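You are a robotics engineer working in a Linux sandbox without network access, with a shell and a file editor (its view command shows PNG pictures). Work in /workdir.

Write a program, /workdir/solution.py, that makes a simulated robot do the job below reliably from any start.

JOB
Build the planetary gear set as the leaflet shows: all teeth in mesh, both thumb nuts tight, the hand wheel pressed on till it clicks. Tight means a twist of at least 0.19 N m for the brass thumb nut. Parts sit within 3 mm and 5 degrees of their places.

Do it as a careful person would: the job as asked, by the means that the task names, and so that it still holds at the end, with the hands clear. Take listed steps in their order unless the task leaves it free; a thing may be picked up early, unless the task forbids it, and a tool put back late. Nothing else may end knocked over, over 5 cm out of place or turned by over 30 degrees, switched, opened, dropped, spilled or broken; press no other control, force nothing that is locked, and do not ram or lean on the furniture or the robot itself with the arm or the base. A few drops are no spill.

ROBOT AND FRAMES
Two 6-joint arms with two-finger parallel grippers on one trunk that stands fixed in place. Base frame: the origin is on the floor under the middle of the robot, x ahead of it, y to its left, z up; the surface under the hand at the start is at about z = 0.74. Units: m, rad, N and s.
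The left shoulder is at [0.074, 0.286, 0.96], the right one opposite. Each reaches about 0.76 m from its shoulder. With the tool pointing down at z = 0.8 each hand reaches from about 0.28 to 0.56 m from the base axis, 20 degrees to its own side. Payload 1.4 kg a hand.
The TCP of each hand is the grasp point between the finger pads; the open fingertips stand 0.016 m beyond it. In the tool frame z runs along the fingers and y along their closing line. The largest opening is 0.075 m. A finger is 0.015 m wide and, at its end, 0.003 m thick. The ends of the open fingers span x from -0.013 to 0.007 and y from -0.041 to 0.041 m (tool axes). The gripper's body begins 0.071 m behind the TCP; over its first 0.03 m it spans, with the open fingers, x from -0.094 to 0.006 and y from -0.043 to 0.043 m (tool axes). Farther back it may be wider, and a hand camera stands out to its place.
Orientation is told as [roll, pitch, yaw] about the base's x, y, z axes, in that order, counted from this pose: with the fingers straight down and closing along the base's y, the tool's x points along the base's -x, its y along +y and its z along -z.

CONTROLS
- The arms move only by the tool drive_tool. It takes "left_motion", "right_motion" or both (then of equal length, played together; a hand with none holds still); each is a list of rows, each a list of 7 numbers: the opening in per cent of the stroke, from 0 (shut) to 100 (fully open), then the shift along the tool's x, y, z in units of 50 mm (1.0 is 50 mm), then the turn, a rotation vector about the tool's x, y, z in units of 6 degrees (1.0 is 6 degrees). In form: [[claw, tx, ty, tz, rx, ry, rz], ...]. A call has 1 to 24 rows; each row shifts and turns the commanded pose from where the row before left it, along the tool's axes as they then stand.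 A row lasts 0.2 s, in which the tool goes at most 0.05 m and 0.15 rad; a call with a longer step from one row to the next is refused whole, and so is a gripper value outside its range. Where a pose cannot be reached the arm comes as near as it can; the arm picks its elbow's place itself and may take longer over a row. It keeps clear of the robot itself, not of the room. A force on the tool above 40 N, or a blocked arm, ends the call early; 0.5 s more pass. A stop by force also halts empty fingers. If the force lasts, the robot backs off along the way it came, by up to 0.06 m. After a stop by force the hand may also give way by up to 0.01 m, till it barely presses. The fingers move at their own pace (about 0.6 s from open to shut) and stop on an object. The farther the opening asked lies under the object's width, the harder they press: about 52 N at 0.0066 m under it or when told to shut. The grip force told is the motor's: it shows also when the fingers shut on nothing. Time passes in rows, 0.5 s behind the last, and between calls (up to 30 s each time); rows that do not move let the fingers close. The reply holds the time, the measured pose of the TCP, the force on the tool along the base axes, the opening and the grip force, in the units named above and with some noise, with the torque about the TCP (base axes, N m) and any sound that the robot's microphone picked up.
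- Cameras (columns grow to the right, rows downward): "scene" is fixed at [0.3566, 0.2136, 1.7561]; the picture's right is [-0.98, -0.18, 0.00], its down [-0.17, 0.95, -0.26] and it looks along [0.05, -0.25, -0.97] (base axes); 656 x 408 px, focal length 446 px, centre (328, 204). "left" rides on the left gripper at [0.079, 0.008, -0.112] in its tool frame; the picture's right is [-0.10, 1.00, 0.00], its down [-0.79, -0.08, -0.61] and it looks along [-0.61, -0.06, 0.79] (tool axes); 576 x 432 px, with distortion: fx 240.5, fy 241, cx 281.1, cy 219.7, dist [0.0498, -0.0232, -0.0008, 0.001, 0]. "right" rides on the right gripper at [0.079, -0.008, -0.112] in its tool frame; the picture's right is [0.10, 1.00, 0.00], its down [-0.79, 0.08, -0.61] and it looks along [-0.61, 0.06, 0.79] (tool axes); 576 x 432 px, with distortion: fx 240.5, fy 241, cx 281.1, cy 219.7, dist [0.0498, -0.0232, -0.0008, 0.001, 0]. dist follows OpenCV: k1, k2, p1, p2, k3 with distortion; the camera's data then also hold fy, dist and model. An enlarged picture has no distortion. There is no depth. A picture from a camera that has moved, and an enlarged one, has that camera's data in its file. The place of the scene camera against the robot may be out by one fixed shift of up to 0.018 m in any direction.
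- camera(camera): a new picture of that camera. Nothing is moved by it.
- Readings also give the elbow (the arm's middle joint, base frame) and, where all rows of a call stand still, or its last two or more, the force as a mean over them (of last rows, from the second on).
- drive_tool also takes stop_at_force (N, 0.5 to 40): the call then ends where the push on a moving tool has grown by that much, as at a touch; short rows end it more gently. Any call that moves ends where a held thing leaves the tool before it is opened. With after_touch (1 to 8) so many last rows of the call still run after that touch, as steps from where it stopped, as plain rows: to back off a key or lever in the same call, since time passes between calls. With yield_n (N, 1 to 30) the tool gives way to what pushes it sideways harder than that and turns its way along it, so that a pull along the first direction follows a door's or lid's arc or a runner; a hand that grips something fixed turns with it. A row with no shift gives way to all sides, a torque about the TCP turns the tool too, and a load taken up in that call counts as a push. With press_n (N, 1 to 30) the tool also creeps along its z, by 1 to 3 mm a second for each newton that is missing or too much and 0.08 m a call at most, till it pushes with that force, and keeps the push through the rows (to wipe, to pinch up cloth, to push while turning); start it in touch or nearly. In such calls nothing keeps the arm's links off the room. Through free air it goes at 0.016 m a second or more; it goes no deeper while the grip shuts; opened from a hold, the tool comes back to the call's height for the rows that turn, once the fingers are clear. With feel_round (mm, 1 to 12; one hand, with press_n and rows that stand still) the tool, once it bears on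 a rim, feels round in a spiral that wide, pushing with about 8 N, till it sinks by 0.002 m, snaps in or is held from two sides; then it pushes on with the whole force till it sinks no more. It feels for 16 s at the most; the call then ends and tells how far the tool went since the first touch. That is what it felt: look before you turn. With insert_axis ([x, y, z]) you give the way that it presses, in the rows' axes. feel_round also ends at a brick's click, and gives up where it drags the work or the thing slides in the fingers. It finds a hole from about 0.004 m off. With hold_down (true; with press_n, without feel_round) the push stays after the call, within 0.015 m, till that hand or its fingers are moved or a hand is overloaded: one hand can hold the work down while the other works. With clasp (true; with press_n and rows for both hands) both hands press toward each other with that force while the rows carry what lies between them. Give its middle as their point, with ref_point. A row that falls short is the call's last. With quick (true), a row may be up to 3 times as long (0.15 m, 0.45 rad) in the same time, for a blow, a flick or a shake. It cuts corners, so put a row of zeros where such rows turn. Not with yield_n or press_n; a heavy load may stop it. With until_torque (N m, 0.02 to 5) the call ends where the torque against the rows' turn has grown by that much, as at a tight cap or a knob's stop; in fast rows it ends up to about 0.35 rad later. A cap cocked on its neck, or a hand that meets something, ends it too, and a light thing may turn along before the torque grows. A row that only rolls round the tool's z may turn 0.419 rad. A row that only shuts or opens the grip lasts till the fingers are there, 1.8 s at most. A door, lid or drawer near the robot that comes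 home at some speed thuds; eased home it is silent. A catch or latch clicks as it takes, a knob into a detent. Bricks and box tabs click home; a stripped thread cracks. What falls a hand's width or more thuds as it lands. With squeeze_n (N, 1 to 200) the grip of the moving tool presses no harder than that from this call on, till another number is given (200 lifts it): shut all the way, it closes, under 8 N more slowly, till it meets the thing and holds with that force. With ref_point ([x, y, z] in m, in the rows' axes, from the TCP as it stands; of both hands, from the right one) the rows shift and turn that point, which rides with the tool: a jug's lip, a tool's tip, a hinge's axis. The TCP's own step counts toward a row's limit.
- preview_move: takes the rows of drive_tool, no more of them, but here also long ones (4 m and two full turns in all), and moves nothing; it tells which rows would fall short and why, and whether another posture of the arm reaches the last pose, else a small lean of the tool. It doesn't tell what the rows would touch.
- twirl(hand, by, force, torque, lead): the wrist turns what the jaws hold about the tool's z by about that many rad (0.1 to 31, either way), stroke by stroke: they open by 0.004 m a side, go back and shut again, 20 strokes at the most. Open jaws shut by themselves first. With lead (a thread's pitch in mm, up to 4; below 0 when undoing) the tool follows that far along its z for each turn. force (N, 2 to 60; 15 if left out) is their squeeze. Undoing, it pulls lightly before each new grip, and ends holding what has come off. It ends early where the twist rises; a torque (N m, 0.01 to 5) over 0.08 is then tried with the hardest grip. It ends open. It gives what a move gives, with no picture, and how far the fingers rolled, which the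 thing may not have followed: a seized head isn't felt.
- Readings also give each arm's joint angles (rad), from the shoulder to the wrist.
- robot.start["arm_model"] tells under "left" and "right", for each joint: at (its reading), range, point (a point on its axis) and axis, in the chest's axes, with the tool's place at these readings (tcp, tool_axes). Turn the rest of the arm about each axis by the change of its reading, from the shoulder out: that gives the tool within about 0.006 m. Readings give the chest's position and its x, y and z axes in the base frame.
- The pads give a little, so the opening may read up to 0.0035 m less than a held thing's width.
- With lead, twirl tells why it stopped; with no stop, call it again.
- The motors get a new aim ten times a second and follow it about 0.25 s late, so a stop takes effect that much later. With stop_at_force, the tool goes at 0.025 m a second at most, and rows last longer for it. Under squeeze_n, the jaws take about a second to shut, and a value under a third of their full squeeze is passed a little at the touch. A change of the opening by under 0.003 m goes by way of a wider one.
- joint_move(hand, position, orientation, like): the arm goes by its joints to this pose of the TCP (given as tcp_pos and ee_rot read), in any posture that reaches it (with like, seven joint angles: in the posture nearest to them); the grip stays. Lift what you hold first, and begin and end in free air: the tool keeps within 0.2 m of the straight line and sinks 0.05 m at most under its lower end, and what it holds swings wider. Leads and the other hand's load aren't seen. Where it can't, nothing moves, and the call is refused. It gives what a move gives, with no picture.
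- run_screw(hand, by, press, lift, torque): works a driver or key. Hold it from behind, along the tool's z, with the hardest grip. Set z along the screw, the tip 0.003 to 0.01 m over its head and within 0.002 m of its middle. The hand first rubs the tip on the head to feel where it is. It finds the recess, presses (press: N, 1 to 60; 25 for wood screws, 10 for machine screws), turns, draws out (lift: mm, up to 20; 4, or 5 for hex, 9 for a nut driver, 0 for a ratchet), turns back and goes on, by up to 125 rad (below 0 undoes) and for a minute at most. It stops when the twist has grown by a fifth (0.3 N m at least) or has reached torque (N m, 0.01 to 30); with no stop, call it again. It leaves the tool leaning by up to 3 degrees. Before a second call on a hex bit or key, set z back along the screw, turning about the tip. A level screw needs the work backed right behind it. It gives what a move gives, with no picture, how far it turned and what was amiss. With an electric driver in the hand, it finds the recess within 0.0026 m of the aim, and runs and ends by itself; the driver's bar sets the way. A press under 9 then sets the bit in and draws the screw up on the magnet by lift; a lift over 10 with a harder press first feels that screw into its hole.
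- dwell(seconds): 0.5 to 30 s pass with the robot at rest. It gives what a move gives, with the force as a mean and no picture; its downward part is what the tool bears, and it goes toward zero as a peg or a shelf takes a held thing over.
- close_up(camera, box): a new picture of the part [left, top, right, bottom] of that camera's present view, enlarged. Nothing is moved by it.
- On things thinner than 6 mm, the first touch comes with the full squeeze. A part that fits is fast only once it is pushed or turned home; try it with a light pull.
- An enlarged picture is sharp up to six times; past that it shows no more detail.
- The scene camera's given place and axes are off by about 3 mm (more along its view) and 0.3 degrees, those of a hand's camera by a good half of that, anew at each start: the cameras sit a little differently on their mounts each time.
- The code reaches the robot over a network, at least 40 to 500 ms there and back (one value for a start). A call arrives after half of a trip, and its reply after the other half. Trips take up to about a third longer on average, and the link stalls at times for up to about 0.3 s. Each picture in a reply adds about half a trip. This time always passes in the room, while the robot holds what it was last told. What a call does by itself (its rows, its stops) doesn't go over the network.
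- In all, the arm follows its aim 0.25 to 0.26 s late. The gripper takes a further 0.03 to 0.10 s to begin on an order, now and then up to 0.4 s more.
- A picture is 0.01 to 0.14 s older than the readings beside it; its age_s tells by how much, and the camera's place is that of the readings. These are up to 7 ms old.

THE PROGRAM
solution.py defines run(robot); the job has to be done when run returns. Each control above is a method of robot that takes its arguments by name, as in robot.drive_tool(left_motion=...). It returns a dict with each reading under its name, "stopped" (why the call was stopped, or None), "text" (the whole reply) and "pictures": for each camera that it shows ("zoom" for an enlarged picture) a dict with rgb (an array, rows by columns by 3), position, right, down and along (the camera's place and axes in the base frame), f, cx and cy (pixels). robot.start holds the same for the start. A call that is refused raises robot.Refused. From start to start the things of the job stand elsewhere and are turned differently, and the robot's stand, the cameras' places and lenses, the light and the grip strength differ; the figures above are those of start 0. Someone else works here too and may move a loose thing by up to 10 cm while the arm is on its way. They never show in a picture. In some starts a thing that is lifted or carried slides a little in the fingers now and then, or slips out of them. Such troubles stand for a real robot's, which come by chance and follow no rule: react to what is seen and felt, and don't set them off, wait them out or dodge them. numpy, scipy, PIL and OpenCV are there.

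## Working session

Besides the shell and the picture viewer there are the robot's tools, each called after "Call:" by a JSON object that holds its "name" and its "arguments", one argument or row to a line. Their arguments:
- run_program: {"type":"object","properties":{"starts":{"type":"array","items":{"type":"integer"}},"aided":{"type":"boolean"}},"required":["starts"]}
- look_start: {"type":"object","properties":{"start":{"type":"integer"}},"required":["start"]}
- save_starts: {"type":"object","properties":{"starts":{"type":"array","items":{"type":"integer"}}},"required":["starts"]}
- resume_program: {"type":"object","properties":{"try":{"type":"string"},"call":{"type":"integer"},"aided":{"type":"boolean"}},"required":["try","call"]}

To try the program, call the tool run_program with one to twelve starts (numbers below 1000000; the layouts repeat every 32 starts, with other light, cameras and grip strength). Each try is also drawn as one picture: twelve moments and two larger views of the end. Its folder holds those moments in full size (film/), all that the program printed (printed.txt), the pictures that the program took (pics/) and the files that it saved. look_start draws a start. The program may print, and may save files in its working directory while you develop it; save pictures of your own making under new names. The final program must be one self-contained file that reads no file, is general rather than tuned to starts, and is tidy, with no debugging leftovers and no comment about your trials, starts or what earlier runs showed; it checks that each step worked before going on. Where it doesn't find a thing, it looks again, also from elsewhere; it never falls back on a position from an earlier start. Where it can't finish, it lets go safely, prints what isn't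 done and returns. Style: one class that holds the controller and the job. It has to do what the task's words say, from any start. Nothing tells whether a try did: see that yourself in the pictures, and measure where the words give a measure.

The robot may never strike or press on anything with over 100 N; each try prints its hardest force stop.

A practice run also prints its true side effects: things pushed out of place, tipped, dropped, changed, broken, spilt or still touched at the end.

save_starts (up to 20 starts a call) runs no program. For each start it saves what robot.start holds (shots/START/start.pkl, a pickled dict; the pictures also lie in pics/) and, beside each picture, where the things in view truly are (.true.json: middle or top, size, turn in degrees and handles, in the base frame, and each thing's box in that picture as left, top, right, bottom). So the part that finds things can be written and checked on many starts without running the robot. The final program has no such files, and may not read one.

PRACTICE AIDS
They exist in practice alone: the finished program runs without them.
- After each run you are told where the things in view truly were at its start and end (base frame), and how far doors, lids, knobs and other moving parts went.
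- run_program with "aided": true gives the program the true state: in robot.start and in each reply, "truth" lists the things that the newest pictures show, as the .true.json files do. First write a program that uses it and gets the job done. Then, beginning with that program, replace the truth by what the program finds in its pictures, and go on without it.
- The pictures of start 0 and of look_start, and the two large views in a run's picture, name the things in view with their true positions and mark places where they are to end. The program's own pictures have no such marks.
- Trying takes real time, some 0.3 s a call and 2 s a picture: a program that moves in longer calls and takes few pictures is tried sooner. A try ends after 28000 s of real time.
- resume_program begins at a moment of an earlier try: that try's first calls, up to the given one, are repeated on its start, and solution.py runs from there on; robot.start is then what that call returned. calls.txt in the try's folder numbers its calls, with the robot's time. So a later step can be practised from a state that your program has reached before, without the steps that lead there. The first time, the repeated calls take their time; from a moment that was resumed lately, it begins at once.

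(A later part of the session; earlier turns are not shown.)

```bash
cd /workdir; sed -n 1,420p src/b_vision.py
```

```text
# ---------------------------------------------------------------- pictures

MAT_COLOUR = np.log([146, 176, 193]).astype(np.float32)


def pixel(view, P):
    """Where points of the base frame lie in a view."""
    X = apply(inv(view.pose), P)
    return X[..., :2] / np.maximum(X[..., 2:], 1e-3) * view.f + view.centre


def sample(image, uv, border=cv2.BORDER_REPLICATE):
    uv = np.clip(uv, -1e4, 1e4).astype(np.float32)
    return cv2.remap(image, uv[..., 0], uv[..., 1], cv2.INTER_LINEAR, borderMode=border)


def make_view(picture, T, cast):
    """A picture taken from the pose T, freed of its camera's colour cast."""
    rgb = picture["rgb"].astype(np.float32)
    return Record(pose=T, f=picture["f"], centre=np.array([picture["cx"], picture["cy"]]) - 0.5,
                  size=np.array(rgb.shape[1::-1]), clear=np.ones(rgb.shape[:2], np.float32), masks={},
                  tone=cv2.GaussianBlur(np.sqrt(rgb + 8) * 14, (0, 0), 0.7),
                  log=np.log(cv2.GaussianBlur(rgb, (0, 0), 0.7) + 6) - cast)


def colour_cast(view):
    """How the mat, which is the commonest light blue on the table, differs from its usual colour."""
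    x, y = np.meshgrid(np.arange(0.32, 0.64, 0.003), np.arange(-0.3, 0.45, 0.003))
    uv = pixel(view, np.dstack([x, y, np.full_like(x, TABLE)]))
    colours = sample(view.log, uv)[sample(view.clear, uv, cv2.BORDER_CONSTANT) > 0.5]
    r, g, b = colours.T
    colours = colours[(b - r > 0.03) & (b - r < 0.65) & (b - g < 0.3) & (b - g > -0.05)]
    if len(colours) < 200:
        raise RuntimeError("the mat is not in view")
    return np.median(colours[colours[:, 1] >= np.median(colours[:, 1])], axis=0) - MAT_COLOUR


def colour_mask(view, colour):
    """From -1 to 1: how surely each pixel has this colour; 0 where the fingers hide it."""
    if colour not in view.masks:
        r, g, b = cv2.split(view.log)
        light = g - MAT_COLOUR[1]
        warm = np.minimum(np.maximum(r, g - 0.15) - b - 0.22, 0.25 - (g - r))
        terms = {"green": lambda: (g - r - 0.35, 2 * (g - b - 0.04)),
                 "blue": lambda: (b - r - 0.62, 2 * (b - g - 0.26)),
                 "warm": lambda: (warm,),
                 "yellow": lambda: (warm, 0.68 - (r - g)),
                 "brass": lambda: (np.maximum(warm, np.minimum(0.15 - (b - r), 2 * (light - 0.1))), 0.68 - (r - g)),
                 "red": lambda: (warm, r - g - 0.55),
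                 "dark": lambda: (np.maximum(np.minimum(2 * (0.29 - (b - r)), -0.6 - light), -1.1 - light),
                                  2 * (0.42 - np.abs(b - r - 0.12)), 0.33 - (g - r)),
                 "solid": lambda: (-0.15 * colour_mask(view, "mat"),),
                 "mat": lambda: (2 * (b - r - 0.165), 2 * (g - r - 0.07), 0.66 - (b - r), b - g + 0.06, light + 1.5)}
        view.masks[colour] = np.clip(np.minimum.reduce(terms[colour]()) / 0.15, -1, 1) * view.clear
    return view.masks[colour]


def silhouette(view, solids, T, shrink):
    """The solids' shadow in a view that is shrunk by a whole factor."""
    image = np.zeros(view.size[::-1] // shrink, np.uint8)
    for s in solids:
        ends = pixel(view, apply(T, [[*s.at, s.z0], [*s.at, s.z1]]))
        for z in np.linspace(s.z0, s.z1, 2 + min(30, int(np.linalg.norm(ends[1] - ends[0]) / shrink / 1.5))):
            uv = [np.clip(pixel(view, apply(T, o)), -1e4, 1e4) for o in loops(s, z)]
            cv2.fillPoly(image, [np.int32(((o + 0.5) / shrink - 0.5) * 16) for o in uv], 1, shift=4)
    return image


def search(view, k, poses, reach, sigma):
    """The poses, best first, each moved across the view by up to reach till its shadow matches the part's colour.

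    Their distance is the likeliest one for a place whose errors are sigma.
    """
    eye = view.pose[:3, 3]
    scale = view.f / np.linalg.norm(poses[0][:3, 3] - eye)
    shrink = max(1, int(0.45 * MM * scale))
    w, h = view.size // shrink
    mask = cv2.resize(colour_mask(view, k.colour)[:h * shrink, :w * shrink], (w, h), interpolation=cv2.INTER_AREA)
    pad, rim = int(reach * scale / shrink) + 1, 2 * int(0.08 * k.radius * scale / shrink) + 3
    mask = cv2.copyMakeBorder(mask, pad, pad, pad, pad, cv2.BORDER_CONSTANT, value=0)
    found = [(-math.inf, poses[0])]
    for T in poses:
        shadow = silhouette(view, k.solids, T, shrink)
        wider = cv2.dilate(shadow, np.ones((rim, rim), np.uint8))
        x, y, w, h = cv2.boundingRect(wider)
        if w:
            template = (np.float32(2) * shadow - wider)[y:y + h, x:x + w]
            scores = cv2.matchTemplate(mask[y:y + h + 2 * pad, x:x + w + 2 * pad], template, cv2.TM_CCORR)
            _, score, _, peak = cv2.minMaxLoc(scores)
            uv = pixel(view, T[:3, 3]) + (np.array(peak) - pad) * shrink
            ray = view.pose[:3, :3] @ np.r_[(uv - view.centre) / view.f, 1]
            weighted = ray / np.square(sigma[:3])
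            found.append((score, pose(eye + ray * (weighted @ (T[:3, 3] - eye)) / (weighted @ ray), T[:3, :3])))
    return [T for _, T in sorted(found, key=lambda f: -f[0])]


def measure(view, solids, T, reach, mask=None, others=()):
    """Finds the solids' edges in a view, within reach of where the pose T puts them.

    With a mask, only the outer outline is sought, as the border of that mask.
    others are the things that may hide the edges.
    """
    eye = apply(inv(T), view.pose[:3, 3])
    P, tangent, weight = contour(solids, eye)
    uv = pixel(view, apply(T, P))
    keep = (uv > 3).all(1) & (uv < view.size - 4).all(1) & (sample(view.clear, uv[None])[0] > 0.99)
    keep &= ~blocked(solids, P, eye)
    for other in others:
        into = inv(other.pose) @ T
        keep &= ~blocked(other.kind.solids, apply(into, P), apply(into, eye), 0.5 * MM)
    normal = np.cross(tangent, eye - P)
    normal /= np.linalg.norm(normal, axis=1)[:, None] + 1e-12
    if mask is not None:
        left, right = (blocked(solids, eye + 2 * (P + side * 0.4 * MM * normal - eye), eye, 0) for side in (1, -1))
        keep &= left != right
        normal[left] *= -1
    if not keep.any():
        return None
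    P, uv, normal, weight = P[keep], uv[keep], normal[keep], weight[keep]
    along = pixel(view, apply(T, P + 1e-4 * tangent[keep])) - uv
    across = along[:, ::-1] * [-1, 1] / (np.linalg.norm(along, axis=1)[:, None] + 1e-12)
    outward = ((pixel(view, apply(T, P + 1e-4 * normal)) - uv) * across).sum(1)
    across *= np.sign(outward)[:, None]
    scale = np.abs(outward) / 1e-4 + 1e-9
    span = max(2.0, reach * np.median(scale))
    s = np.arange(-round(2 * span) - 3, round(2 * span) + 4) / 2
    lines = uv[:, None] + s[:, None] * across[:, None]
    if mask is None:
        profile = sum(sample(view.tone, lines + k * across[:, None, ::-1] * [1, -1]) for k in (-1, 0, 1)) / 3
        slope = (np.linalg.norm(profile[:, 2:] - profile[:, :-2], axis=2) - 1.2) / 6
    else:
        profile = sample(mask, lines)
        slope = (profile[:, :-2] - profile[:, 2:]) * (np.abs(profile[:, :-2] + profile[:, 2:]) < 1.6) * 3
    s, rows = s[2:-2], np.arange(len(P))
    before, here, after = slope[:, :-2], slope[:, 1:-1], slope[:, 2:]
    peaks = np.sqrt(np.maximum(here, 0)) * (here >= before) * (here > after) * np.exp(-(s / span) ** 2)
    k = peaks.argmax(1)
    a, b, c = before[rows, k], here[rows, k], after[rows, k]
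    offset = s[k] + np.clip((a - c) / np.minimum(a - 2 * b + c, -1e-6), -1, 1) / 4
    return Record(P=P, uv=uv, normal=normal, miss=offset / scale, scale=scale, weight=weight,
                  found=np.clip(b, 0, 1) * (peaks[rows, k] > 0))


def fit(view, k, guess, sigma, others=(), start=None, coarse=(3, 2, 1), fine=(0.7, 0.5, 0.4)):
    """The pose of a part that best matches the view and a guess whose errors are sigma (mm, degrees).

    The outline of its colour is matched within the coarse reaches, then all its edges within the
    fine ones (mm). The result tells what share of the edges was found in place, and how many.
    """
    axes = np.kron(np.eye(2), guess[:3, :3])
    stiffness = axes.T @ np.diag(1 / (np.array(sigma) * np.repeat([MM, DEG], 3)) ** 2) @ axes
    T = guess if start is None else start
    for reach, mask in [(r, colour_mask(view, k.colour)) for r in coarse] + [(r, None) for r in fine]:
        m = measure(view, k.solids, T, reach * MM, mask, others)
        if m is None:
            good, weight = np.zeros(1), np.ones(1)
            continue
        J = np.c_[m.normal, np.cross(m.P, m.normal)]
        noise = np.hypot(0.1 * MM, 0.35 / m.scale)
        back = inv(T) @ guess
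        back = np.r_[back[:3, 3], rotvec(back)]
        x = np.zeros(6)
        for _ in range(5):
            error = (m.miss - J @ x) / np.maximum(0.6 * reach * MM, 2 * noise)
            w = m.weight * m.found / (1 + error ** 2) ** 2 / noise ** 2 / 8
            x = np.linalg.solve(J.T @ (J * w[:, None]) + stiffness, J.T @ (w * m.miss) + stiffness @ back)
        T = T @ twist(x)
        good, weight = (np.abs(m.miss - J @ x) < 2.2 * noise) & (m.found > 0.1), m.weight
    return Record(kind=k, pose=T, share=float(good @ weight / weight.sum()), count=int(good.sum()), shown=len(good))


def merit(seen):
    return seen.share * math.sqrt(seen.count)


def find(view, thing, sigma, reach, others=()):
    """Fits a thing that may lie as far as reach from its pose, and be turned a little."""
    k, start = thing.kind, thing.pose
    angles = np.arange(-4, 4) * min(k.period / 8, 3.75 * DEG) if k.period else [0]
    for span in (reach, 4 * MM):
        start = search(view, k, [pose(start[:3, 3], thing.pose[:3, :3]) @ spin(a) for a in angles], span, sigma)[0]
    guess = pose(thing.pose[:3, 3], start[:3, :3])
    ways = [(guess, start, (3, 2, 1), ())] if k.radius < 0.05 else \
        [(guess, start, (8, 5, 3, 2, 1), wide) for wide in ((), (4, 3, 2, 1.2))]
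    ways += [(thing.pose, thing.pose, (), wide) for wide in ((1.2,), (3, 2, 1.2))]
    fits = [fit(view, k, guess, sigma, others, start, coarse, wide + (0.7, 0.5, 0.4))
            for guess, start, coarse, wide in ways]
    return max(fits, key=lambda seen: merit(seen) / (1 + (gap(seen.pose, thing.pose) / MM / sigma[0] / 4) ** 2))


def find_fallen(view, part, reach, others, axis=UP):
    """Fits a part that may lie any way up, on the table or on the other things. Ties go to the expected lean."""
    def likelihood(seen):
        lift = (resting(k, seen.pose, floor) - seen.pose)[2, 3] / MM
        return merit(seen) * (1 + 0.08 * axis[:2] @ seen.pose[:2, 2]) / (1 + (lift / slack / 4) ** 2)

    k, middle = part.kind, pose(part.kind.height / 2 * UP)
    upright = level(part.pose @ middle)
    below = lookup(heights(others, TABLE), apply(upright, np.c_[polar(k.radius * np.linspace(0, 1, 60), np.arange(60)), np.zeros(60)]))
    floor, slack = np.percentile(below, 60), 1.5 if below.max() < TABLE + MM else 6
    leans = [a * DEG for a in range(15, 180, 15) if a <= max(k.rests) + 30]
    tips = [(0, 0)] + [(math.pi, 0)] * (180 in k.rests) + [tip for a in leans for tip in polar(a, np.arange(16) * math.pi / 8)]
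    poses = [resting(k, upright @ pose(R=rot(*tip)) @ inv(middle), floor) for tip in tips]
    sigma = (8, 8, slack, 6, 6, 6)
    starts = search(view, k, poses, reach, sigma)
    starts = starts[:8] + [T for T in starts[8:] if math.sin(lean(T)) < 0.01]
    return max((find(view, Record(kind=k, pose=T), sigma, 4 * MM, others) for T in starts), key=likelihood)


# ---------------------------------------------------------------- maps of the table

CELL = 1.5 * MM
MAP_ORIGIN = np.array([0.05, -0.66])
MAP_SHAPE = 880, 540
MAP_POINTS = np.dstack(np.meshgrid(*(np.arange(n) for n in MAP_SHAPE[::-1]))) * CELL + MAP_ORIGIN
STAND = np.where((MAP_POINTS[..., 0] < 0.168) & (np.abs(MAP_POINTS[..., 1]) < 0.44), 0.885, 0)  # bears the arms


def cell(P):
    return (np.asarray(P)[..., :2] - MAP_ORIGIN) / CELL


def lookup(image, P):
    column, row = np.moveaxis(np.clip(np.rint(cell(P)).astype(int), 0, np.array(MAP_SHAPE[::-1]) - 1), -1, 0)
    return image[row, column]


def disc(r):
    n = 2 * round(r / CELL) + 1
    return cv2.getStructuringElement(cv2.MORPH_ELLIPSE, (n, n))


def draw(image, polygons, value=1):
    cv2.fillPoly(image, [np.int32(cell(P) * 16) for P in polygons], value, shift=4)
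    return image


def footprints(things):
    """The map of what the things cover."""
    image = np.zeros(MAP_SHAPE, np.uint8)
    for t in things:
        draw(image, [apply(t.pose, loops(t.kind.solids[0], 0)[0])])
    return image


def heights(things, floor):
    """The map of how high the things stand."""
    image = np.full(MAP_SHAPE, floor, np.float32)
    tops = [[apply(t.pose, o) for o in loops(s, s.z1)] for t in things for s in t.kind.solids]
    for top in sorted(tops, key=lambda top: top[0][:, 2].max()):
        draw(image, top, float(top[0][:, 2].max()))
    return image


def distances(covered):
    """The map of the distance to what is covered."""
    return cv2.distanceTransform(np.uint8(covered == 0), cv2.DIST_L2, 5) * CELL


def clearance(space, k, T):
    """The least room that a part at T has on a map of distances."""
    P = corners(k.solids[:1], T)
    return lookup(space, np.vstack([P, (P + P.mean(0)) / 2, P.mean(0)])).min()


def overhead(views, colour, z):
    """The map of where the views show a colour, taking it to lie at the height z."""
    total = 0
    for view in views:
        lens = np.array([[view.f, 0, view.centre[0]], [0, view.f, view.centre[1]], [0, 0, 1]])
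        plane = np.array([[CELL, 0, MAP_ORIGIN[0]], [0, CELL, MAP_ORIGIN[1]], [0, 0, z], [0, 0, 1]])
        total = total + cv2.warpPerspective(colour_mask(view, colour), lens @ inv(view.pose)[:3] @ plane,
                                            MAP_SHAPE[::-1], flags=cv2.INTER_LINEAR | cv2.WARP_INVERSE_MAP)
    return np.uint8(total > 0)


def spot(views, k, ground):
    """Where patches of this kind's colour and shape lie amid the ground, with a score for each."""
    mask = overhead(views, k.colour, TABLE + k.outline.z0) & overhead(views, k.colour, TABLE + k.outline.z1)
    if k.colour == "dark":
        _, labels, boxes, _ = cv2.connectedComponentsWithStats(mask)
        mask *= (boxes[:, 2:4].max(1) * CELL < 0.08)[labels]
    shrink = 1 if k.outline.round else 4
    mask, ground = (cv2.resize(np.float32(m), None, fx=1 / shrink, fy=1 / shrink, interpolation=cv2.INTER_AREA)
                    for m in (mask, ground))
    step = CELL * shrink
    half = int((k.radius + 0.016) / step)
    best, angles = np.zeros_like(mask), np.zeros_like(mask)
    for angle in [0.0] if k.outline.round else np.arange(0, math.pi, 3 * DEG):
        outline = [np.int32((apply(spin(angle), o)[:, :2] / step + half) * 16) for o in loops(k.outline, 0)]
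        shape = cv2.fillPoly(np.zeros((2 * half + 1,) * 2, np.float32), outline, 1, shift=4)
        rim = cv2.dilate(shape, disc(0.012 / shrink)) - cv2.dilate(shape, disc(0.003 / shrink))
        score = cv2.filter2D(mask, -1, shape / shape.sum() - rim / rim.sum())
        score *= np.clip(cv2.filter2D(ground, -1, rim / rim.sum()) / 0.45, 0, 1)
        angles[score > best] = angle
        best = np.maximum(best, score)
    found = []
    while len(found) < 8 and best.max() > 0.45:
        _, score, _, peak = cv2.minMaxLoc(best)
        near = cv2.circle(np.zeros(best.shape, np.uint8), peak, int(1.7 * k.radius / step), 1, -1) > 0
        middle = np.argwhere(near & (best > score - 0.03)).mean(0)[::-1]
        place = MAP_ORIGIN + ((middle + 0.5) * shrink - 0.5) * CELL
        found.append(Record(kind=k, score=score, pose=spin(angles[peak[::-1]], [*place, TABLE])))
        best[near] = 0
    return found
```

```bash
cd /workdir; sed -n 1,350p src/c_job.py
```

```text
# ---------------------------------------------------------------- the job

class GearSetBuilder:
    """Drives both arms and builds the gear set. A step that fails raises RuntimeError and is tried anew."""

    def __init__(self, robot):
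        self.robot = robot
        self.state = dict(robot.start)
        self.arms = [self.new_arm("left", 1), self.new_arm("right", -1)]
        self.scene = Record(picture=robot.start["pictures"]["scene"], lift=0.0, cast=None)
        self.plate = None
        self.loose = []  # parts that lie about
        self.fitted = []  # parts on the plate, with their poses on it
        self.fallen = []  # where parts have fallen or gone awry
        self.doubted = []  # finds that did not stand a closer look
        self.trial = None  # kind, arm and tilt of the grip in use
        self.failed = []  # the grips with which a step has failed
        self.room = None  # map of the distance to the edge of the usable table
        self.walls = np.zeros(MAP_SHAPE, np.uint8)  # map of what stands tall
        self.troubles = self.clicks = 0
        self.upset = False

    def new_arm(self, name, side):
        picture, reading = self.robot.start["pictures"][name], self.reading(name)
        mount = inv(reading) @ camera_pose(picture)
        return Record(name=name, side=side, base=np.array([0.06, 0.3 * side, 0.96]), command=reading,
                      opening=self.state[name + "_gripper_width"], errors=np.zeros(len(ARM_ERRORS)),
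                      picture=picture, mount=mount, body=body_points(mount), cast=None, load=None,
                      parked=False, adrift=False)

    # ------------------------------------------------------------ moving

    def call(self, tool, **arguments):
        reply = getattr(self.robot, tool)(**arguments)
        self.state.update(reply)
        heard = reply["text"].partition("heard:")[2]
        self.clicks += "snap" in heard or "click" in heard
        return reply

    def reading(self, name):
        roll, pitch, yaw = self.state[name + "_ee_rot"]
        return tool_pose(self.state[name + "_tcp_pos"], yaw, pitch, roll)

    def width(self, arm):
        return self.state[arm.name + "_gripper_width"]

    def where(self, arm, reading=None):
        """Where the tool truly is."""
        reading = self.reading(arm.name) if reading is None else reading
        return true_pose(arm.base, arm.errors, inverse(arm.base, reading))

    def lead(self, arm):
        """How far the command lies ahead of the soft arm."""
        return arm.command[:3, 3] - self.reading(arm.name)[:3, 3]

    def drive(self, arm, path, lead=(0, 0, 0), pace=0.04, rest=0, push=0, **options):
        """Takes the tool through true poses, commanded ahead by lead or bearing down with push."""
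        rows = []
        for T in path:
            goal = pose(lead) @ command_for(arm, T, push)
            R = arm.command[:3, :3]
            shift, turn = goal[:3, 3] - arm.command[:3, 3], rotvec(R.T @ goal[:3, :3])
            n = max(1, math.ceil(max(np.linalg.norm(shift) / pace, np.linalg.norm(turn) / 0.145)))
            rows += [np.r_[(R @ rot(*turn * i / n)).T @ shift / 0.05, turn / (6 * DEG)] / n for i in range(n)]
            arm.command = goal
        claw = float(np.clip(100 * arm.opening / STROKE, 0, 100))
        rows = [[claw, *map(float, row)] for row in rows + [np.zeros(6)] * rest]
        arm.parked = False
        for i in range(0, len(rows), 24):
            reply = self.call("drive_tool", **{arm.name + "_motion": rows[i:i + 24]}, **options)
            if reply["stopped"]:
                break
            arm.adrift |= "out of reach" in reply["text"]
        if reply["stopped"]:
            arm.command, arm.adrift = self.reading(arm.name), True
            if "left the tool" in reply["stopped"]:
                self.lose_load(arm)
        return reply

    def note_fall(self, k, T):
        """Remembers where a part has gone astray, and where the others of its kind lie."""
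        self.fallen.append(Record(kind=k, pose=T, others=[p.pose for p in self.loose if p.kind is k]))

    def lose_load(self, arm):
        for part in self.held(arm):
            self.note_fall(part.kind, part.pose)
        arm.load = None
        raise RuntimeError(f"the {arm.name} hand has lost its hold")

    def resync(self, arm):
        """After a stop the robot's command is known only roughly; a move by the joints sets it anew."""
        state, name = self.state, arm.name
        arm.command, arm.adrift = self.reading(name), False
        self.call("joint_move", hand=name, position=list(state[name + "_tcp_pos"]),
                  orientation=list(state[name + "_ee_rot"]), like=list(state[name + "_joint angles"]))

    def set_jaws(self, arm, opening, squeeze=FULL_SQUEEZE):
        arm.opening = opening
        self.drive(arm, [], rest=2, squeeze_n=squeeze)

    def lowest(self, arm, T):
        """The height of the lowest point of the hand and its load."""
        points = [finger_points(STROKE), arm.body] + ([corners(arm.load.kind.solids, arm.load.pose)] if arm.load else [])
        return apply(T, np.vstack(points))[:, 2].min()

    def aloft(self, arm, T, height=TRANSIT):
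        """The pose raised clear of all parts and the stand, and drawn in as the reach and the leaflet need."""
        T = raised(T, max(0, height - self.lowest(arm, T)))
        hand = np.vstack([arm.body, finger_points(STROKE)])
        while radius(arm, T) > 0.4 and (joints_for(arm, T)[2] < 0.3 or lookup(self.walls, apply(T, hand)).any()):
            T = from_cylinder(arm, to_cylinder(arm, T) - [0, 0.004, 0, 0, 0, 0])
        P = apply(T, hand)
        return raised(T, max(0, (lookup(STAND, P - [0.008, 0, 0]) + 0.012 - P[:, 2]).max()))

    def travel(self, arm, T, rest=2):
        """Goes up, round the shoulder and down to T, with the other arm out of the way."""
        if not any(other.parked for other in self.arms if other is not arm):
            self.park(*[other for other in self.arms if other is not arm])
        self.swing(arm, T, rest)

    def swing(self, arm, T, rest):
        start = self.where(arm, arm.command)
        a, b = to_cylinder(arm, start), to_cylinder(arm, T)
        length = math.hypot((b - a)[0] * max(a[1], b[1]), *(b - a)[1:3])
        n = 1 + int(max(length / 0.036, turn_between(start, T) / 0.13, abs(b - a)[3] / 0.13))
        path = [self.aloft(arm, from_cylinder(arm, a + (b - a) * t)) for t in np.linspace(0, 1, n + 1)]
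        if arm.adrift:
            self.drive(arm, path[:1], rest=1)
            self.resync(arm)
        reply = self.drive(arm, path + [T], rest=rest)
        if reply["stopped"] or np.linalg.norm(self.where(arm)[:3, 3] - T[:3, 3]) > 0.025:
            raise RuntimeError(f"the {arm.name} arm fell short ({reply['stopped']})")

    def park(self, *arms):
        for arm in arms:
            if not arm.parked:
                self.swing(arm, from_cylinder(arm, [arm.side * 75 * DEG, 0.3, 0.95, 0, 0, 0]), 0)
                arm.parked = True

    def settle(self, arm, T, slack=1):
        """Brings the tool exactly to T through free air, making up for the joints' friction."""
        for _ in range(3):
            here = self.where(arm)
            low = here[2, 3] - T[2, 3]
            if max(gap(here, T) / (0.6 * MM), abs(low) / (1.2 * MM), turn_between(here, T) / (0.8 * DEG)) < slack:
                return
            self.drive(arm, [raised(T, low) if -1.2 * MM < low < 0 else T], self.lead(arm), pace=0.008)

    def descend(self, arm, T, heights):
        """Comes down to these heights (mm) above T, correcting the way at each. Returns the lead that it takes."""
        lead = self.lead(arm) * [1, 1, 0] - MM * UP
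        for height in heights:
            self.drive(arm, [raised(T, height * MM)], lead, pace=0.003)
            lead = self.lead(arm)
        return lead

    def come_down(self, arm, T):
        """Takes the open fingers from their hover to T: first sideways, then straight down."""
        self.settle(arm, raised(T, HOVER), slack=4)
        self.descend(arm, T, (12, 4))
        self.settle(arm, T, slack=1.5)

    def relax(self, arm):
        """Takes back the command to where the tool is, so that it will not spring when it lets go."""
        self.drive(arm, [self.where(arm)], pace=0.01)

    # ------------------------------------------------------------ looking

    def close_up(self, name, picture, T, points, margin):
        """An enlarged picture of the points, from a camera that stands at T."""
        X = apply(inv(T), points)
        depth = np.maximum(X[:, 2:], 0.03)
        u = X[:, :2] / depth
        u = u * (1 + picture.get("dist", [0])[0] * np.minimum((u * u).sum(1, keepdims=True), 0.6))
        size = np.array(picture["rgb"].shape[1::-1])
        low, high = (np.clip((u + side * margin / depth) * picture["f"] + [picture["cx"], picture["cy"]], 0, size)
                     for side in (-1, 1))
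        low, high = low.min(0), high.max(0)
        extent = size * np.clip(((high - low) / size).max(), 1 / 6, 1)
        corner = np.clip((low + high - extent) / 2, 0, size - extent)
        box = [int(v) for v in (*corner, *(corner + extent))]
        return self.call("close_up", camera=name, box=box)["pictures"]["zoom"]

    def scene_view(self, points, margin=0.0):
        scene = self.scene
        T = raised(camera_pose(scene.picture), scene.lift)
        picture = self.close_up("scene", scene.picture, T, points, margin)
        return make_view(picture, raised(camera_pose(picture), scene.lift), 0 if scene.cast is None else scene.cast)

    def hand_view(self, arm, points, margin):
        """A calibrated view of the points from the arm's camera."""
        mount = arm.mount @ twist(arm.errors[15:])
        picture = self.close_up(arm.name, arm.picture, self.where(arm) @ mount, points, margin)
        reading = camera_pose(picture) @ inv(arm.mount)
        tool = self.where(arm, reading)
        view = make_view(picture, tool @ mount, 0 if arm.cast is None else arm.cast)
        view.q, view.tool = inverse(arm.base, reading), tool
        for side in (1, -1):
            sections = [[(x, side * (self.width(arm) / MM / 2 + y), z) for x in (x0 - 2, x1 + 1.5) for y in (-1.2, thick + 2)]
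                        for z, x0, x1, thick in FINGER + [1.5, 0, 0, 0]]
            for pair in zip(sections, sections[1:]):
                uv = np.clip(pixel(view, apply(tool, np.vstack(pair) * MM)), -2e4, 2e4)
                cv2.fillConvexPoly(view.clear, cv2.convexHull(np.int32(uv)), 0)
        return view

    def on_plate(self, plate=None):
        """The fitted parts in the base frame."""
        plate = self.plate if plate is None else plate
        return [Record(kind=p.kind, pose=plate.pose @ p.pose) for p in self.fitted]

    def things(self, without=None):
        return [t for t in [self.plate, *self.loose, *self.on_plate()]
                if not (without and t.kind is without.kind and gap(t.pose, without.pose) < 0.012)]

    def held(self, arm):
        return [Record(kind=arm.load.kind, pose=self.where(arm) @ arm.load.pose)] if arm.load else []

    def see_plate(self, arm):
        """Measures the plate with the hand's camera, and returns it as seen from this posture."""
        expected = Record(kind=plate_with(self.fitted), pose=self.plate.pose)
        for reach in (20, 50):
            view = self.hand_view(arm, corners(PLATE.solids, self.plate.pose), reach * MM / 2)
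            seen = find(view, expected, (0.4 * reach, 0.4 * reach, 2, 0.3, 0.3, 4), reach * MM, self.loose + self.held(arm))
            if seen.share > 0.56 and seen.count > 80:
                self.plate.pose = level(seen.pose, TABLE)
                return seen
        raise RuntimeError("the plate is not where it was")

    def see_part(self, arm, part, reach):
        """Measures a part that is known to stand or to lie, and notes its pose as seen from this posture."""
        k, others, askew = part.kind, self.things(part), lean(part.pose) > DEG
        view = self.hand_view(arm, corners(k.solids, part.pose), reach)
        seen = find(view, part, (8, 8, 3, 3, 3, 3) if askew else (15, 15, 1, 0.4, 0.4, 5), reach, others)
        if not askew and (seen.share < 0.62 or (k is NUT and seen.pose[2, 3] < TABLE - 2.5 * MM)):
            other = find_fallen(view, part, reach, others)
            if other.share > 0.62 and lean(other.pose) > 8 * DEG:
                self.note_fall(k, other.pose)
                raise RuntimeError(f"the {k.name} has fallen over")
        if seen.share < 0.5 or seen.count < 40:
            raise RuntimeError(f"the {k.name} is not where it was")
        part.pose = seen.pose @ spin(-heading(inv(part.pose) @ seen.pose)) if askew else level(seen.pose)

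    def see_load(self, arm, needed=True):
        """Measures how the part sits in the fingers."""
        k = arm.load.kind
        if abs(self.width(arm) - arm.load.width) > 3 * MM:
            self.lose_load(arm)
        expected, = self.held(arm)
        view = self.hand_view(arm, corners(k.solids, expected.pose), 0.008)
        seen = find(view, expected, (2, 2, 0.5, 1.5, 1.5, 4), 0.008)
        held = inv(view.tool) @ seen.pose
        sideways = (held @ inv(arm.load.pose))[1, 3]
        if seen.share > 0.45 and seen.count >= 18 and abs(sideways) < 3.5 * MM:
            arm.load.pose = held
        elif needed:
            raise RuntimeError(f"the {k.name} cannot be made out in the fingers")

    # ------------------------------------------------------------ taking stock

    def missing(self, k):
        loads = [arm.load for arm in self.arms if arm.load]
        return len(k.seats) - sum(p.kind is k for p in self.fitted + self.loose + loads)

    def survey(self):
        """Finds the plate, the loose parts and the free table with the scene camera."""
        self.park(*self.arms)
        if self.scene.cast is None:
            self.scene.cast = colour_cast(self.scene_view([[0.3, -0.3, TABLE], [0.65, 0.45, TABLE]], 0.2))
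        views = [self.scene_view([[x, y + dy, TABLE] for x in (0.17, 0.78) for dy in (0, 0.39)])
                 for y in (-0.55, -0.19, 0.17)]
        mat = cv2.morphologyEx(overhead(views, "mat", TABLE), cv2.MORPH_OPEN, disc(0.003))
        self.note_plate(spot(views, PLATE, mat))
        self.note_parts(views, mat)
        _, labels, boxes, _ = cv2.connectedComponentsWithStats(mat)
        patches = np.isin(labels, 1 + np.flatnonzero(boxes[1:, 4] > 0.2 * boxes[1:, 4].max()))
        table = cv2.fillConvexPoly(np.zeros_like(mat), cv2.convexHull(cv2.findNonZero(np.uint8(patches))), 1)
        free = table & (cv2.morphologyEx(mat, cv2.MORPH_CLOSE, disc(0.006)) | (distances(footprints(self.things())) < 0.035))
        self.room = distances(free == 0)
        self.walls = cv2.morphologyEx(table - free, cv2.MORPH_OPEN, disc(0.02)) * (MAP_POINTS[..., 0] > 0.5)

    def doubt(self, thing):
        return 0.25 * sum(d.kind is thing.kind and gap(d.pose, thing.pose) < 0.015 for d in self.doubted)

    def note_plate(self, finds):
        """Takes the likeliest find for the plate, unless that lies where it was measured."""
        known = self.plate
        finds = [f for f in finds if min(radius(arm, f.pose) for arm in self.arms) < 0.66
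                 and (known is None or gap(f.pose, known.pose) < 0.18)]
        if finds:
            best = max(finds, key=lambda f: f.score - self.doubt(f))
            self.plate = known or best
            turn = wrap(heading(best.pose) - heading(self.plate.pose), math.pi)
            if gap(best.pose, self.plate.pose) > 0.014 or abs(turn) > 6 * DEG:
                self.plate.pose = spin(heading(self.plate.pose) + turn, best.pose[:3, 3])
        elif known is None:
            raise RuntimeError("the plate is not in view")

    def note_parts(self, views, mat):
        """Weighs new finds against the known loose parts, and keeps as many of each kind as are missing."""
        plate, eye = footprints([self.plate]), views[0].pose[:3, 3]
        options = [(p.score - 0.03, p, []) for p in self.loose]
        self.loose = []
        for f in [f for k in LEAFLET_ORDER if self.missing(k) > 0 for f in spot(views, k, mat | plate)]:
            f.score -= 0.25 * lookup(plate, f.pose[:3, 3]) + self.doubt(f)
            options.append((f.score, f, self.on_plate()))
        for score, f, rivals in sorted(options, key=lambda o: -o[0]):
            P = f.pose[:3, 3] + 5 * MM * UP
            taken = any(inside(t.kind.outline, apply(inv(level(t.pose, f.pose[2, 3])), P), 0.008)
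                        or blocked(t.kind.solids, apply(inv(t.pose), [P]), apply(inv(t.pose), eye), 0.003)
                        for t in self.loose + rivals)
            if score > 0.2 and self.missing(f.kind) > 0 and not taken and min(radius(a, f.pose) for a in self.arms) < 0.78:
                self.loose.append(f)

    def seek(self, k):
        """The loose parts of a kind, best first; sought with the hands' cameras if the scene camera is in doubt."""
        for arm, bearing in itertools.product(self.arms, (-35 * DEG, 10 * DEG)):
            if not any(p.kind is k and p.score > 0.5 for p in self.loose):
                self.set_jaws(arm, STROKE)
                self.travel(arm, from_cylinder(arm, [bearing * arm.side, 0.32, 0.97, 0, 0.1, 0]))
                views = [self.hand_view(arm, [self.where(arm)[:3, 3]], 1.0)]
                self.note_parts(views, overhead(views, "mat", TABLE))
        parts = [p for p in self.loose if p.kind is k]
        if not parts:
            raise RuntimeError(f"no {k.name} is to be found")
        return [p for p in parts if p.score > parts[0].score - 0.2]

    def measure_plate(self):
        """The plate's exact pose in the scene camera's view."""
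        view = self.scene_view(corners(PLATE.solids, self.plate.pose), 0.03)
        seen = find(view, self.plate, (15, 15, 12, 0.3, 0.3, 4), 0.025, self.loose)
        if seen.share < 0.35:
            self.doubted.append(self.plate)
            self.plate = None
            raise RuntimeError("the plate cannot be made out")
        return seen.pose

    # ------------------------------------------------------------ calibrating

    def calibrate(self):
        """Ties the scene camera and both arms to the plate, which must lie still meanwhile."""
        self.survey()
        before = self.measure_plate()
        self.scene.lift += TABLE - before[2, 3]
        self.plate.pose, self.loose = level(before, TABLE), []
        self.survey()
        for arm in self.arms:
            self.calibrate_arm(arm)
        self.park(*self.arms)
        after = self.measure_plate()
        if gap(before, after) > 2 * MM or turn_between(before, after) > DEG:
```

```bash
cd /workdir; sed -n 350,700p src/c_job.py
```

```text
        if gap(before, after) > 2 * MM or turn_between(before, after) > DEG:
            raise RuntimeError("the plate was moved")

    def plate_in_camera(self, arm, errors, q):
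        return inv(true_pose(arm.base, errors, q) @ arm.mount @ twist(errors[15:])) @ self.plate.pose

    @staticmethod
    def mismatch(A, B):
        D = inv(A) @ B
        return np.r_[D[:3, 3] / (0.6 * MM), rotvec(D) / (0.15 * DEG)]

    def lookouts(self, arm, count):
        """Postures that see the plate and together tell most about the arm's errors."""
        random = np.random.default_rng(0)
        outline = corners(PLATE.solids[:1], self.plate.pose)
        hand = np.vstack([finger_points(STROKE), arm.body])
        options = []
        for _ in range(6000):
            c = random.uniform([-1.1, 0.28, 0.83, -1.8, -0.8, -0.35], [0.4, 0.58, 0.98, 1.8, 0.25, 0.35])
            T = from_cylinder(arm, c * [arm.side, 1, 1, 1, 1, 1])
            X = apply(inv(T @ arm.mount), outline)
            u, P = X[:, :2] / np.maximum(X[:, 2:], 0.01), apply(T, hand)
            if (np.abs(u).max(0) < [0.95, 0.8]).all() and u[:, 1].mean() < -0.05 and X[:, 2].mean() < 0.42 \
                    and (P.min(0) > [0.2, -1, TRANSIT + 0.012]).all() and reaches(arm, T) \
                    and not lookup(self.walls, P + [0.03, 0, 0]).any():
                q = joints_for(arm, T)
                usual = self.plate_in_camera(arm, arm.errors, q)
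                J = np.array([self.mismatch(usual, self.plate_in_camera(arm, arm.errors + e, q))
                              for e in np.diag(ARM_ERRORS) / 100]) * 100
                options.append(Record(q=q, gain=J @ J.T, offset=np.linalg.norm(u.mean(0) - [0, -0.35])))
                if len(options) == 150:
                    break
        if len(options) < count:
            raise RuntimeError(f"the {arm.name} camera cannot get a view of the plate")
        chosen = [min(options, key=lambda o: o.offset + abs(o.q[5]) / 4)]
        while len(chosen) < count:
            known = np.eye(len(ARM_ERRORS)) + sum(o.gain for o in chosen)
            fresh = [o for o in options if not any(o is c for c in chosen)]
            chosen.append(max(fresh, key=lambda o: np.linalg.slogdet(known + o.gain)[1]))
        return [o.q for o in chosen[:1] + sorted(chosen[1:], key=lambda o: o.q[5])]

    def calibrate_arm(self, arm):
        sights = []

        def residuals(errors):
            return np.concatenate([errors / ARM_ERRORS] + [
                self.mismatch(seen, self.plate_in_camera(arm, errors, q)) for q, seen in sights])

        arm.opening = STROKE
        for q in self.lookouts(arm, 12):
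            T = true_pose(arm.base, arm.errors, q)
            self.travel(arm, T, rest=3)
            if arm.cast is None:
                picture = self.call("camera", camera=arm.name)["pictures"][arm.name]
                arm.mount = inv(self.reading(arm.name)) @ camera_pose(picture)
                arm.cast = colour_cast(self.hand_view(arm, [T[:3, 3]], 1.0))
            reach = 0.07 if len(sights) < 4 else 0.03
            view = self.hand_view(arm, corners(PLATE.solids, self.plate.pose), reach * 0.6)
            seen = find(view, self.plate, (25, 25, 25, 3, 3, 4), reach)
            seen = fit(view, PLATE, seen.pose, (9, 9, 9, 3, 3, 3), coarse=())
            if seen.share > 0.55:
                sights.append((view.q, inv(view.pose) @ seen.pose))
                arm.errors = least_squares(residuals, arm.errors, x_scale=ARM_ERRORS, loss="soft_l1", f_scale=2).x
        if len(sights) < 7 or np.median(np.abs(residuals(arm.errors))) > 1.5:
            arm.errors = np.zeros(len(ARM_ERRORS))
            raise RuntimeError(f"the {arm.name} arm could not be calibrated")

    # ------------------------------------------------------------ planning

    def obstacles(self, things, floor=TABLE - 0.01):
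        """Height maps of the things, the stand and the leaflet, widened by a narrow and by an ample margin."""
        image = np.float32(np.maximum.reduce([heights(things, floor), STAND, self.walls * (TABLE + 0.3)]))
        return cv2.dilate(image, disc(0.003)), cv2.dilate(image, disc(0.0075))

    def effort(self, arm, T, top, widths, obstacles):
        """How awkward it is to come down from the height top to the tool pose T; infinite if impossible."""
        if radius(arm, T) > 0.72 or not reaches(arm, T) or not reaches(arm, raised(T, top - T[2, 3])):
            return math.inf
        P = apply(T, np.vstack([arm.body - [0, 0, -0.003]] + [finger_points(w) for w in widths]))
        narrow, ample = (bool((lookup(image, P) > P[:, 2] - MM).any()) for image in obstacles)
        if narrow or P[:len(arm.body), 2].min() < TABLE + 0.008:
            return math.inf
        q = joints_for(arm, T)
        stretch = 5 * max(0, 0.8 - q[2]) + 25 * max(0, 0.55 - q[2])
        return 3 * ample + stretch + 0.3 * abs(q[5]) + 4 * max(0, abs(q[5]) - 1.5) + 30 * abs(T[2, 1])

    def holds(self, k, places, obstacles, max_tilt=55, keys=None, turned=True):
        """For each way to grip a part, the easiest of these places or their turned likenesses."""
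        if keys is None:
            keys = itertools.product(range(2), range(len(k.handles)), [t for t in TILTS if abs(t) <= max_tilt])
        places = [P @ turn for P in places for turn in (turns(k) if turned else [np.eye(4)])]
        found = {}
        for key in keys:
            arm, (handle, width), tilt = self.arms[key[0]], k.handles[key[1]], key[2]
            G = grasp(handle, tilt * DEG)
            widths = (0,) if k is HOOK else (width + 0.012,) if k is PLATE else (width, width + 0.012)
            top = TRANSIT + G[2, 3] if turned else TRANSIT
            dislike = max(tilt / 10, -tilt / 5) + 40 * abs(handle[0, 3]) + self.failed.count((k.name, key[0], tilt)) ** 2
            for P in places:
                cost = self.effort(arm, P @ G, top, widths, obstacles) + dislike
                if cost < found.get(key, (math.inf,))[0]:
                    found[key] = cost, P
        return found

    def pair(self, k, sources, targets):
        """The easiest grip that serves both at a source and at a target, or None."""
        keys = [key for key in sources if key in targets]
        if not keys:
            return None
        key = min(keys, key=lambda key: sources[key][0] + targets[key][0])
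        handle, width = k.handles[key[1]]
        return Record(key=key, arm=self.arms[key[0]], grasp=grasp(handle, key[2] * DEG), width=width, source=sources[key][1],
                      target=targets[key][1], cost=sources[key][0] + targets[key][0])

    def surroundings(self, part):
        return self.obstacles(self.things(part), corners(part.kind.solids, part.pose)[:, 2].min())

    def sources(self, part, keys=None):
        return self.holds(part.kind, [part.pose], self.surroundings(part), keys=keys)

    def turning_grip(self, part, obstacles):
        """The grip on a lying part with which a tilt of the hand brings it nearest to upright."""
        k, angle = part.kind, lean(part.pose) / DEG
        direction = math.atan2(part.pose[1, 2], part.pose[0, 2])
        ways = [(k.belt, 2 * k.radius, yaw) for yaw in range(0, 360, 20 if angle > 168 else 180) if k.belt]
        ways += [(k.height / 2, k.height, yaw) for yaw in (90, 270) if abs(angle - 90) < 12]
        best = Record(cost=math.inf)
        for (i, arm), (z, width, yaw), depth, tilt in itertools.product(enumerate(self.arms), ways, (5.5, 3), TURNING_TILTS):
            T = grasp(spin(direction + yaw * DEG, apply(part.pose, z * UP) - depth * MM * UP), tilt * DEG)
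            cost = self.effort(arm, T, TRANSIT + 0.02, (width, width + 0.012), obstacles)
            if cost < best.cost:
                cost += min(outlook(k, inv(T) @ part.pose, end) + abs(end) / 40 for end in TURNING_TILTS)
                cost += abs(tilt) / 40 + (6 - depth) / 4 + 2 * self.failed.count((k.name, i, tilt)) ** 2
                if cost < best.cost:
                    best = Record(cost=cost, key=(i, None, tilt), arm=arm, grasp=inv(part.pose) @ T, width=width)
        return best

    def blockers(self, part):
        """The loose parts that are in the way of the easiest grip on a part."""
        k = part.kind
        free = self.holds(k, [part.pose], self.obstacles([self.plate, *self.on_plate()]))
        return [p for key in sorted(free, key=lambda key: free[key][0])[:1] for p in self.loose if p is not part
                and not self.holds(k, [free[key][1]], self.obstacles([p]), keys=[key], turned=False)]

    def open_seats(self, k):
        """The free places of a kind on the plate, turned so that the teeth will mesh."""
        sun = [heading(p.pose) for p in self.fitted if p.kind is SUN]
        phases = sun + [15 * DEG - heading(p.pose) for p in self.fitted if p.kind is PLANET]
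        phase = np.angle(np.exp(12j * np.array(phases)).sum()) / 12
        angle = 15 * DEG - phase if k is PLANET else 5 * DEG - phase / 3 if k is RING else 0
        return [seat @ spin(angle) for seat in k.seats
                if not any(p.kind is k and gap(p.pose, seat) < 0.01 for p in self.fitted)]

    def seat_holds(self, k):
        """The best few ways to hold a part on its free seats."""
        seats = [self.plate.pose @ seat for seat in self.open_seats(k)]
        found = self.holds(k, seats, self.obstacles(self.things()), 30)
        least = min((cost for cost, _ in found.values()), default=0)
        return {key: hold for key, hold in found.items() if hold[0] < least + 5}

    def free_spot(self, part, sources, keep_out=(), onward=None):
        """Holds at a free place that the part can be carried to, and from there to the onward holds."""
        k = part.kind
        others = self.things(part)
        obstacles = self.obstacles(others)
        space = np.minimum(distances(footprints(others + list(keep_out))), self.room + 0.005)
        spots = []
        for x, y, a in itertools.product(np.arange(0.2, 0.62, 0.02), np.arange(-0.54, 0.55, 0.02),
                                         [0] if k.outline.round else np.arange(0, 180, 22.5) * DEG):
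            T = spin(a, [x, y, TABLE])
            if lookup(space, T[:3, 3]) > 0.018 and (room := clearance(space, k, T)) > 0.018:
                far = min(radius(arm, T) for arm in self.arms)
                spots.append((gap(T, self.plate.pose) + 0.3 * gap(T, part.pose) + 3 * max(0, far - 0.44)
                              - 3 * min(room, 0.045), T))
        options = []
        for rank, T in sorted(spots, key=lambda s: s[0]):
            if any(gap(T, o[2]) < 0.03 for o in options if k.outline.round):
                continue
            there = self.holds(k, [T], obstacles, keys=sources)
            first = self.pair(k, sources, there)
            second = first if onward is None else first and self.pair(k, self.holds(k, [T], obstacles, keys=onward), onward)
            if first:
                options.append((20 * rank + first.cost + (second.cost if second else 100), there, T))
            if sum(o[0] < 100 for o in options) >= 5 or len(options) > 80:
                break
        if not options:
            raise RuntimeError(f"there is no free place that the {k.name} can be taken to")
        return min(options, key=lambda o: o[0])[1]

    # ------------------------------------------------------------ handling parts

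    def pick(self, part, targets):
        """Grips and lifts a part in a way that suits one of the targets. Returns the plan."""
        k, plan = part.kind, None
        self.loose = [p for p in self.loose if p is not part]
        for _ in range(4):
            old, plan = plan, self.pair(k, self.sources(part, targets), targets)
            if plan is None:
                raise RuntimeError(f"the {k.name} cannot be gripped as it lies")
            arm, T = plan.arm, plan.source @ plan.grasp
            if old and old.arm is arm and gap(T, self.where(arm)) < 0.012 and turn_between(T, self.where(arm)) < 0.5:
                break
            self.approach(k, plan, T)
            try:
                self.see_part(arm, part, 0.025)
            except RuntimeError:
                self.doubted.append(part)
                self.trial = None
                raise
        part.pose = plan.source
        self.take(part, plan)
        return plan

    def approach(self, k, plan, T):
        """Takes the open hand to a look from above the tool pose T."""
        plan.arm.opening, self.trial = STROKE, (k.name, plan.key[0], plan.key[2])
        self.travel(plan.arm, self.aloft(plan.arm, T))

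    def take(self, part, plan):
        """Grips the part that lies under the hand, and lifts it a little."""
        k, arm, T = part.kind, plan.arm, part.pose @ plan.grasp
        arm.opening = plan.width + 0.012
        self.drive(arm, [self.aloft(arm, T)], rest=2)
        self.drive(arm, [raised(T, HOVER)], pace=0.02, rest=1)
        self.see_part(arm, part, 0.006)
        self.come_down(arm, part.pose @ plan.grasp)
        self.set_jaws(arm, 0)
        if abs(self.width(arm) - plan.width) > 4 * MM:
            raise RuntimeError(f"the fingers did not close on the {k.name}")
        arm.load = Record(kind=k, pose=inv(self.where(arm)) @ part.pose, width=self.width(arm))
        self.drive(arm, [raised(self.where(arm), 0.02)], pace=0.007, rest=1)
        self.see_load(arm, needed=False)

    def lower(self, arm, T, entry):
        """Lowers the tool gently to T; from entry above it on, the load is in touch. Returns whether it got there."""
        def height():
            return self.where(arm)[2, 3] - T[2, 3]

        lead = self.descend(arm, raised(T, entry), (6, 3.5, 1.5))
        load, step = arm.load, 4.5 * MM
        sway = min(0.17, 3.5 * MM / load.kind.radius)
        while (before := height()) > 1.2 * MM:
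            aim = max(before - step, -2.5 * MM)
            self.drive(arm, [raised(T, aim)], lead, pace=0.0025)
            step = 0.011 if height() < entry - 3 * MM else 4.5 * MM
            for push, angles in ((2.5, [0]), (3.5, [sway, -sway, 0])):
                if height() > max(before - 2.5 * MM, 1.2 * MM):
                    here = raised(T, height() - MM) @ load.pose
                    self.drive(arm, [here @ spin(a) @ inv(load.pose) for a in angles], lead, pace=0.003, push=push)
            if height() > before - 1.5 * MM:
                break
        return height() < 2.2 * MM

    def release(self, arm):
        self.relax(arm)
        self.set_jaws(arm, arm.load.width + 0.011)
        arm.load = None
        self.drive(arm, [self.aloft(arm, self.where(arm), TRANSIT - 0.008)], pace=0.012, rest=2)

    def put_down(self, arm, place):
        """Sets the load down on the table."""
        k, T = arm.load.kind, place @ inv(arm.load.pose)
        self.travel(arm, self.aloft(arm, T))
        self.see_load(arm, needed=False)
        if lean(place) > 4 * DEG:
            place = resting(k, T @ arm.load.pose)
        T = place @ inv(arm.load.pose)
        self.drive(arm, [raised(T, 0.014)], pace=0.02)
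        self.descend(arm, T, (8, 3.5, -2.5))
        if lean(place) > 4 * DEG:
            self.note_fall(k, place)
        self.loose.append(Record(kind=k, pose=level(place @ pose(k.height / 2 * UP), TABLE), score=0.8))
        self.release(arm)

    def set_aside(self, part, keep_out=(), onward=None):
        plan = self.pick(part, self.free_spot(part, self.sources(part), keep_out, onward))
        self.put_down(plan.arm, plan.target)

    def unload(self, arm):
        """Puts the load down at a free place, as near to upright as the hand can lean."""
        k, grip, widths = arm.load.kind, arm.load.pose, [arm.load.width + 0.012]
        obstacles = self.obstacles(self.things())
        space = np.minimum(distances(footprints(self.things())), self.room)
        options = []
        for tilt in sorted(TURNING_TILTS, key=lambda tilt: outlook(k, grip, tilt) + abs(tilt) / 40)[:3]:
            height = -corners(k.solids, tool_pose([0, 0, 0], pitch=-tilt * DEG) @ grip)[:, 2].min() + TABLE
            for bearing, r, yaw in itertools.product(range(-72, 40, 6), np.arange(0.26, 0.65, 0.03), range(-90, 91, 45)):
                T = from_cylinder(arm, [bearing * arm.side * DEG, r, height, yaw * DEG, -tilt * DEG, 0])
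                if lookup(space, T[:3, 3]) > 0.018 and (room := clearance(space, k, T @ grip)) > 0.018:
                    cost = self.effort(arm, T, TRANSIT + 0.02, widths, obstacles) + abs(tilt) / 40 + abs(yaw) / 90
                    options.append((cost + outlook(k, grip, tilt) - 120 * min(room, 0.06) + 8 * gap(T, self.where(arm)), tilt, T @ grip))
        options = sorted((o for o in options if math.isfinite(o[0])), key=lambda o: o[0])
        if not options:
            raise RuntimeError(f"there is no free place that the {k.name} can be taken to")
        if outlook(k, grip, options[0][1]) > 15 and k.belt:
            options = [(cost + self.turning_grip(Record(kind=k, pose=place), obstacles).cost, tilt, place)
                       for cost, tilt, place in options[:20] + options[20:400:6]]
        self.put_down(arm, min(options, key=lambda o: o[0])[2])

    def retrieve(self, fallen):
        """Looks how a fallen part lies. Unless it stands on the table, it is taken there and turned toward upright."""
        k = fallen.kind
        finds = [p for p in self.loose if p.kind is k and all(gap(p.pose, T) > 0.012 for T in fallen.others)]
        finds.append(Record(kind=k, pose=level(fallen.pose, TABLE), score=0.4))
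        part = max(finds, key=lambda p: p.score - gap(p.pose, fallen.pose))
        self.loose = [p for p in self.loose if p is not part]
        free = self.holds(k, [part.pose], self.obstacles([]))
        plan = self.pair(k, free, free)
        if plan is None:
            raise RuntimeError(f"the {k.name} has fallen out of reach")
        self.approach(k, plan, plan.source @ plan.grasp)
        view = self.hand_view(plan.arm, corners(k.solids, part.pose), 0.035)
        seen = find_fallen(view, part, 0.035, self.things(part), fallen.pose[:3, 2])
        if seen.share < 0.45 or seen.count < 40:
            self.doubted.append(part)
            raise RuntimeError(f"the {k.name} is not where it fell")
        part.pose = seen.pose if lean(seen.pose) > 5 * DEG else level(seen.pose)
        if lean(part.pose) < DEG and part.pose[2, 3] < TABLE + 0.006:
            self.loose.append(Record(kind=k, pose=part.pose, score=1))
            return
        self.note_fall(k, part.pose)
        if lean(part.pose) < 30 * DEG and (sources := self.sources(part)):
            self.pick(part, sources)
        elif (plan := self.turning_grip(part, self.surroundings(part))).cost < math.inf:
            self.approach(k, plan, part.pose @ plan.grasp)
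            self.see_part(plan.arm, part, 0.015)
            self.take(part, plan)
        elif near := [p for p in self.loose if gap(p.pose, part.pose) < p.kind.radius + 0.06 and self.sources(p)]:
            self.set_aside(min(near, key=lambda p: gap(p.pose, part.pose) - p.kind.radius))
            return
        else:
            raise RuntimeError(f"the {k.name} cannot be gripped as it has fallen")
        self.fallen.pop()

    def align(self, arm, seat):
        """Brings the load close over its seat. Returns the tool's pose for the part set on it."""
        def aim(needed):
            self.see_load(arm, needed)
            return self.see_plate(arm).pose @ seat @ inv(arm.load.pose)

        self.travel(arm, self.aloft(arm, self.plate.pose @ seat @ inv(arm.load.pose)))
        T = aim(False)
        hover = arm.load.kind.entry + 0.011
        above = max(hover, self.where(arm, arm.command)[2, 3] - T[2, 3])
        self.drive(arm, [raised(T, above), raised(T, hover)], pace=0.012, rest=1)
        return aim(True)

    def insert(self, arm, seat):
        """Puts the load on its seat and leaves it gripped. Where it catches, it is lifted and tried a little aside."""
        k = arm.load.kind
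        for look in range(3):
```

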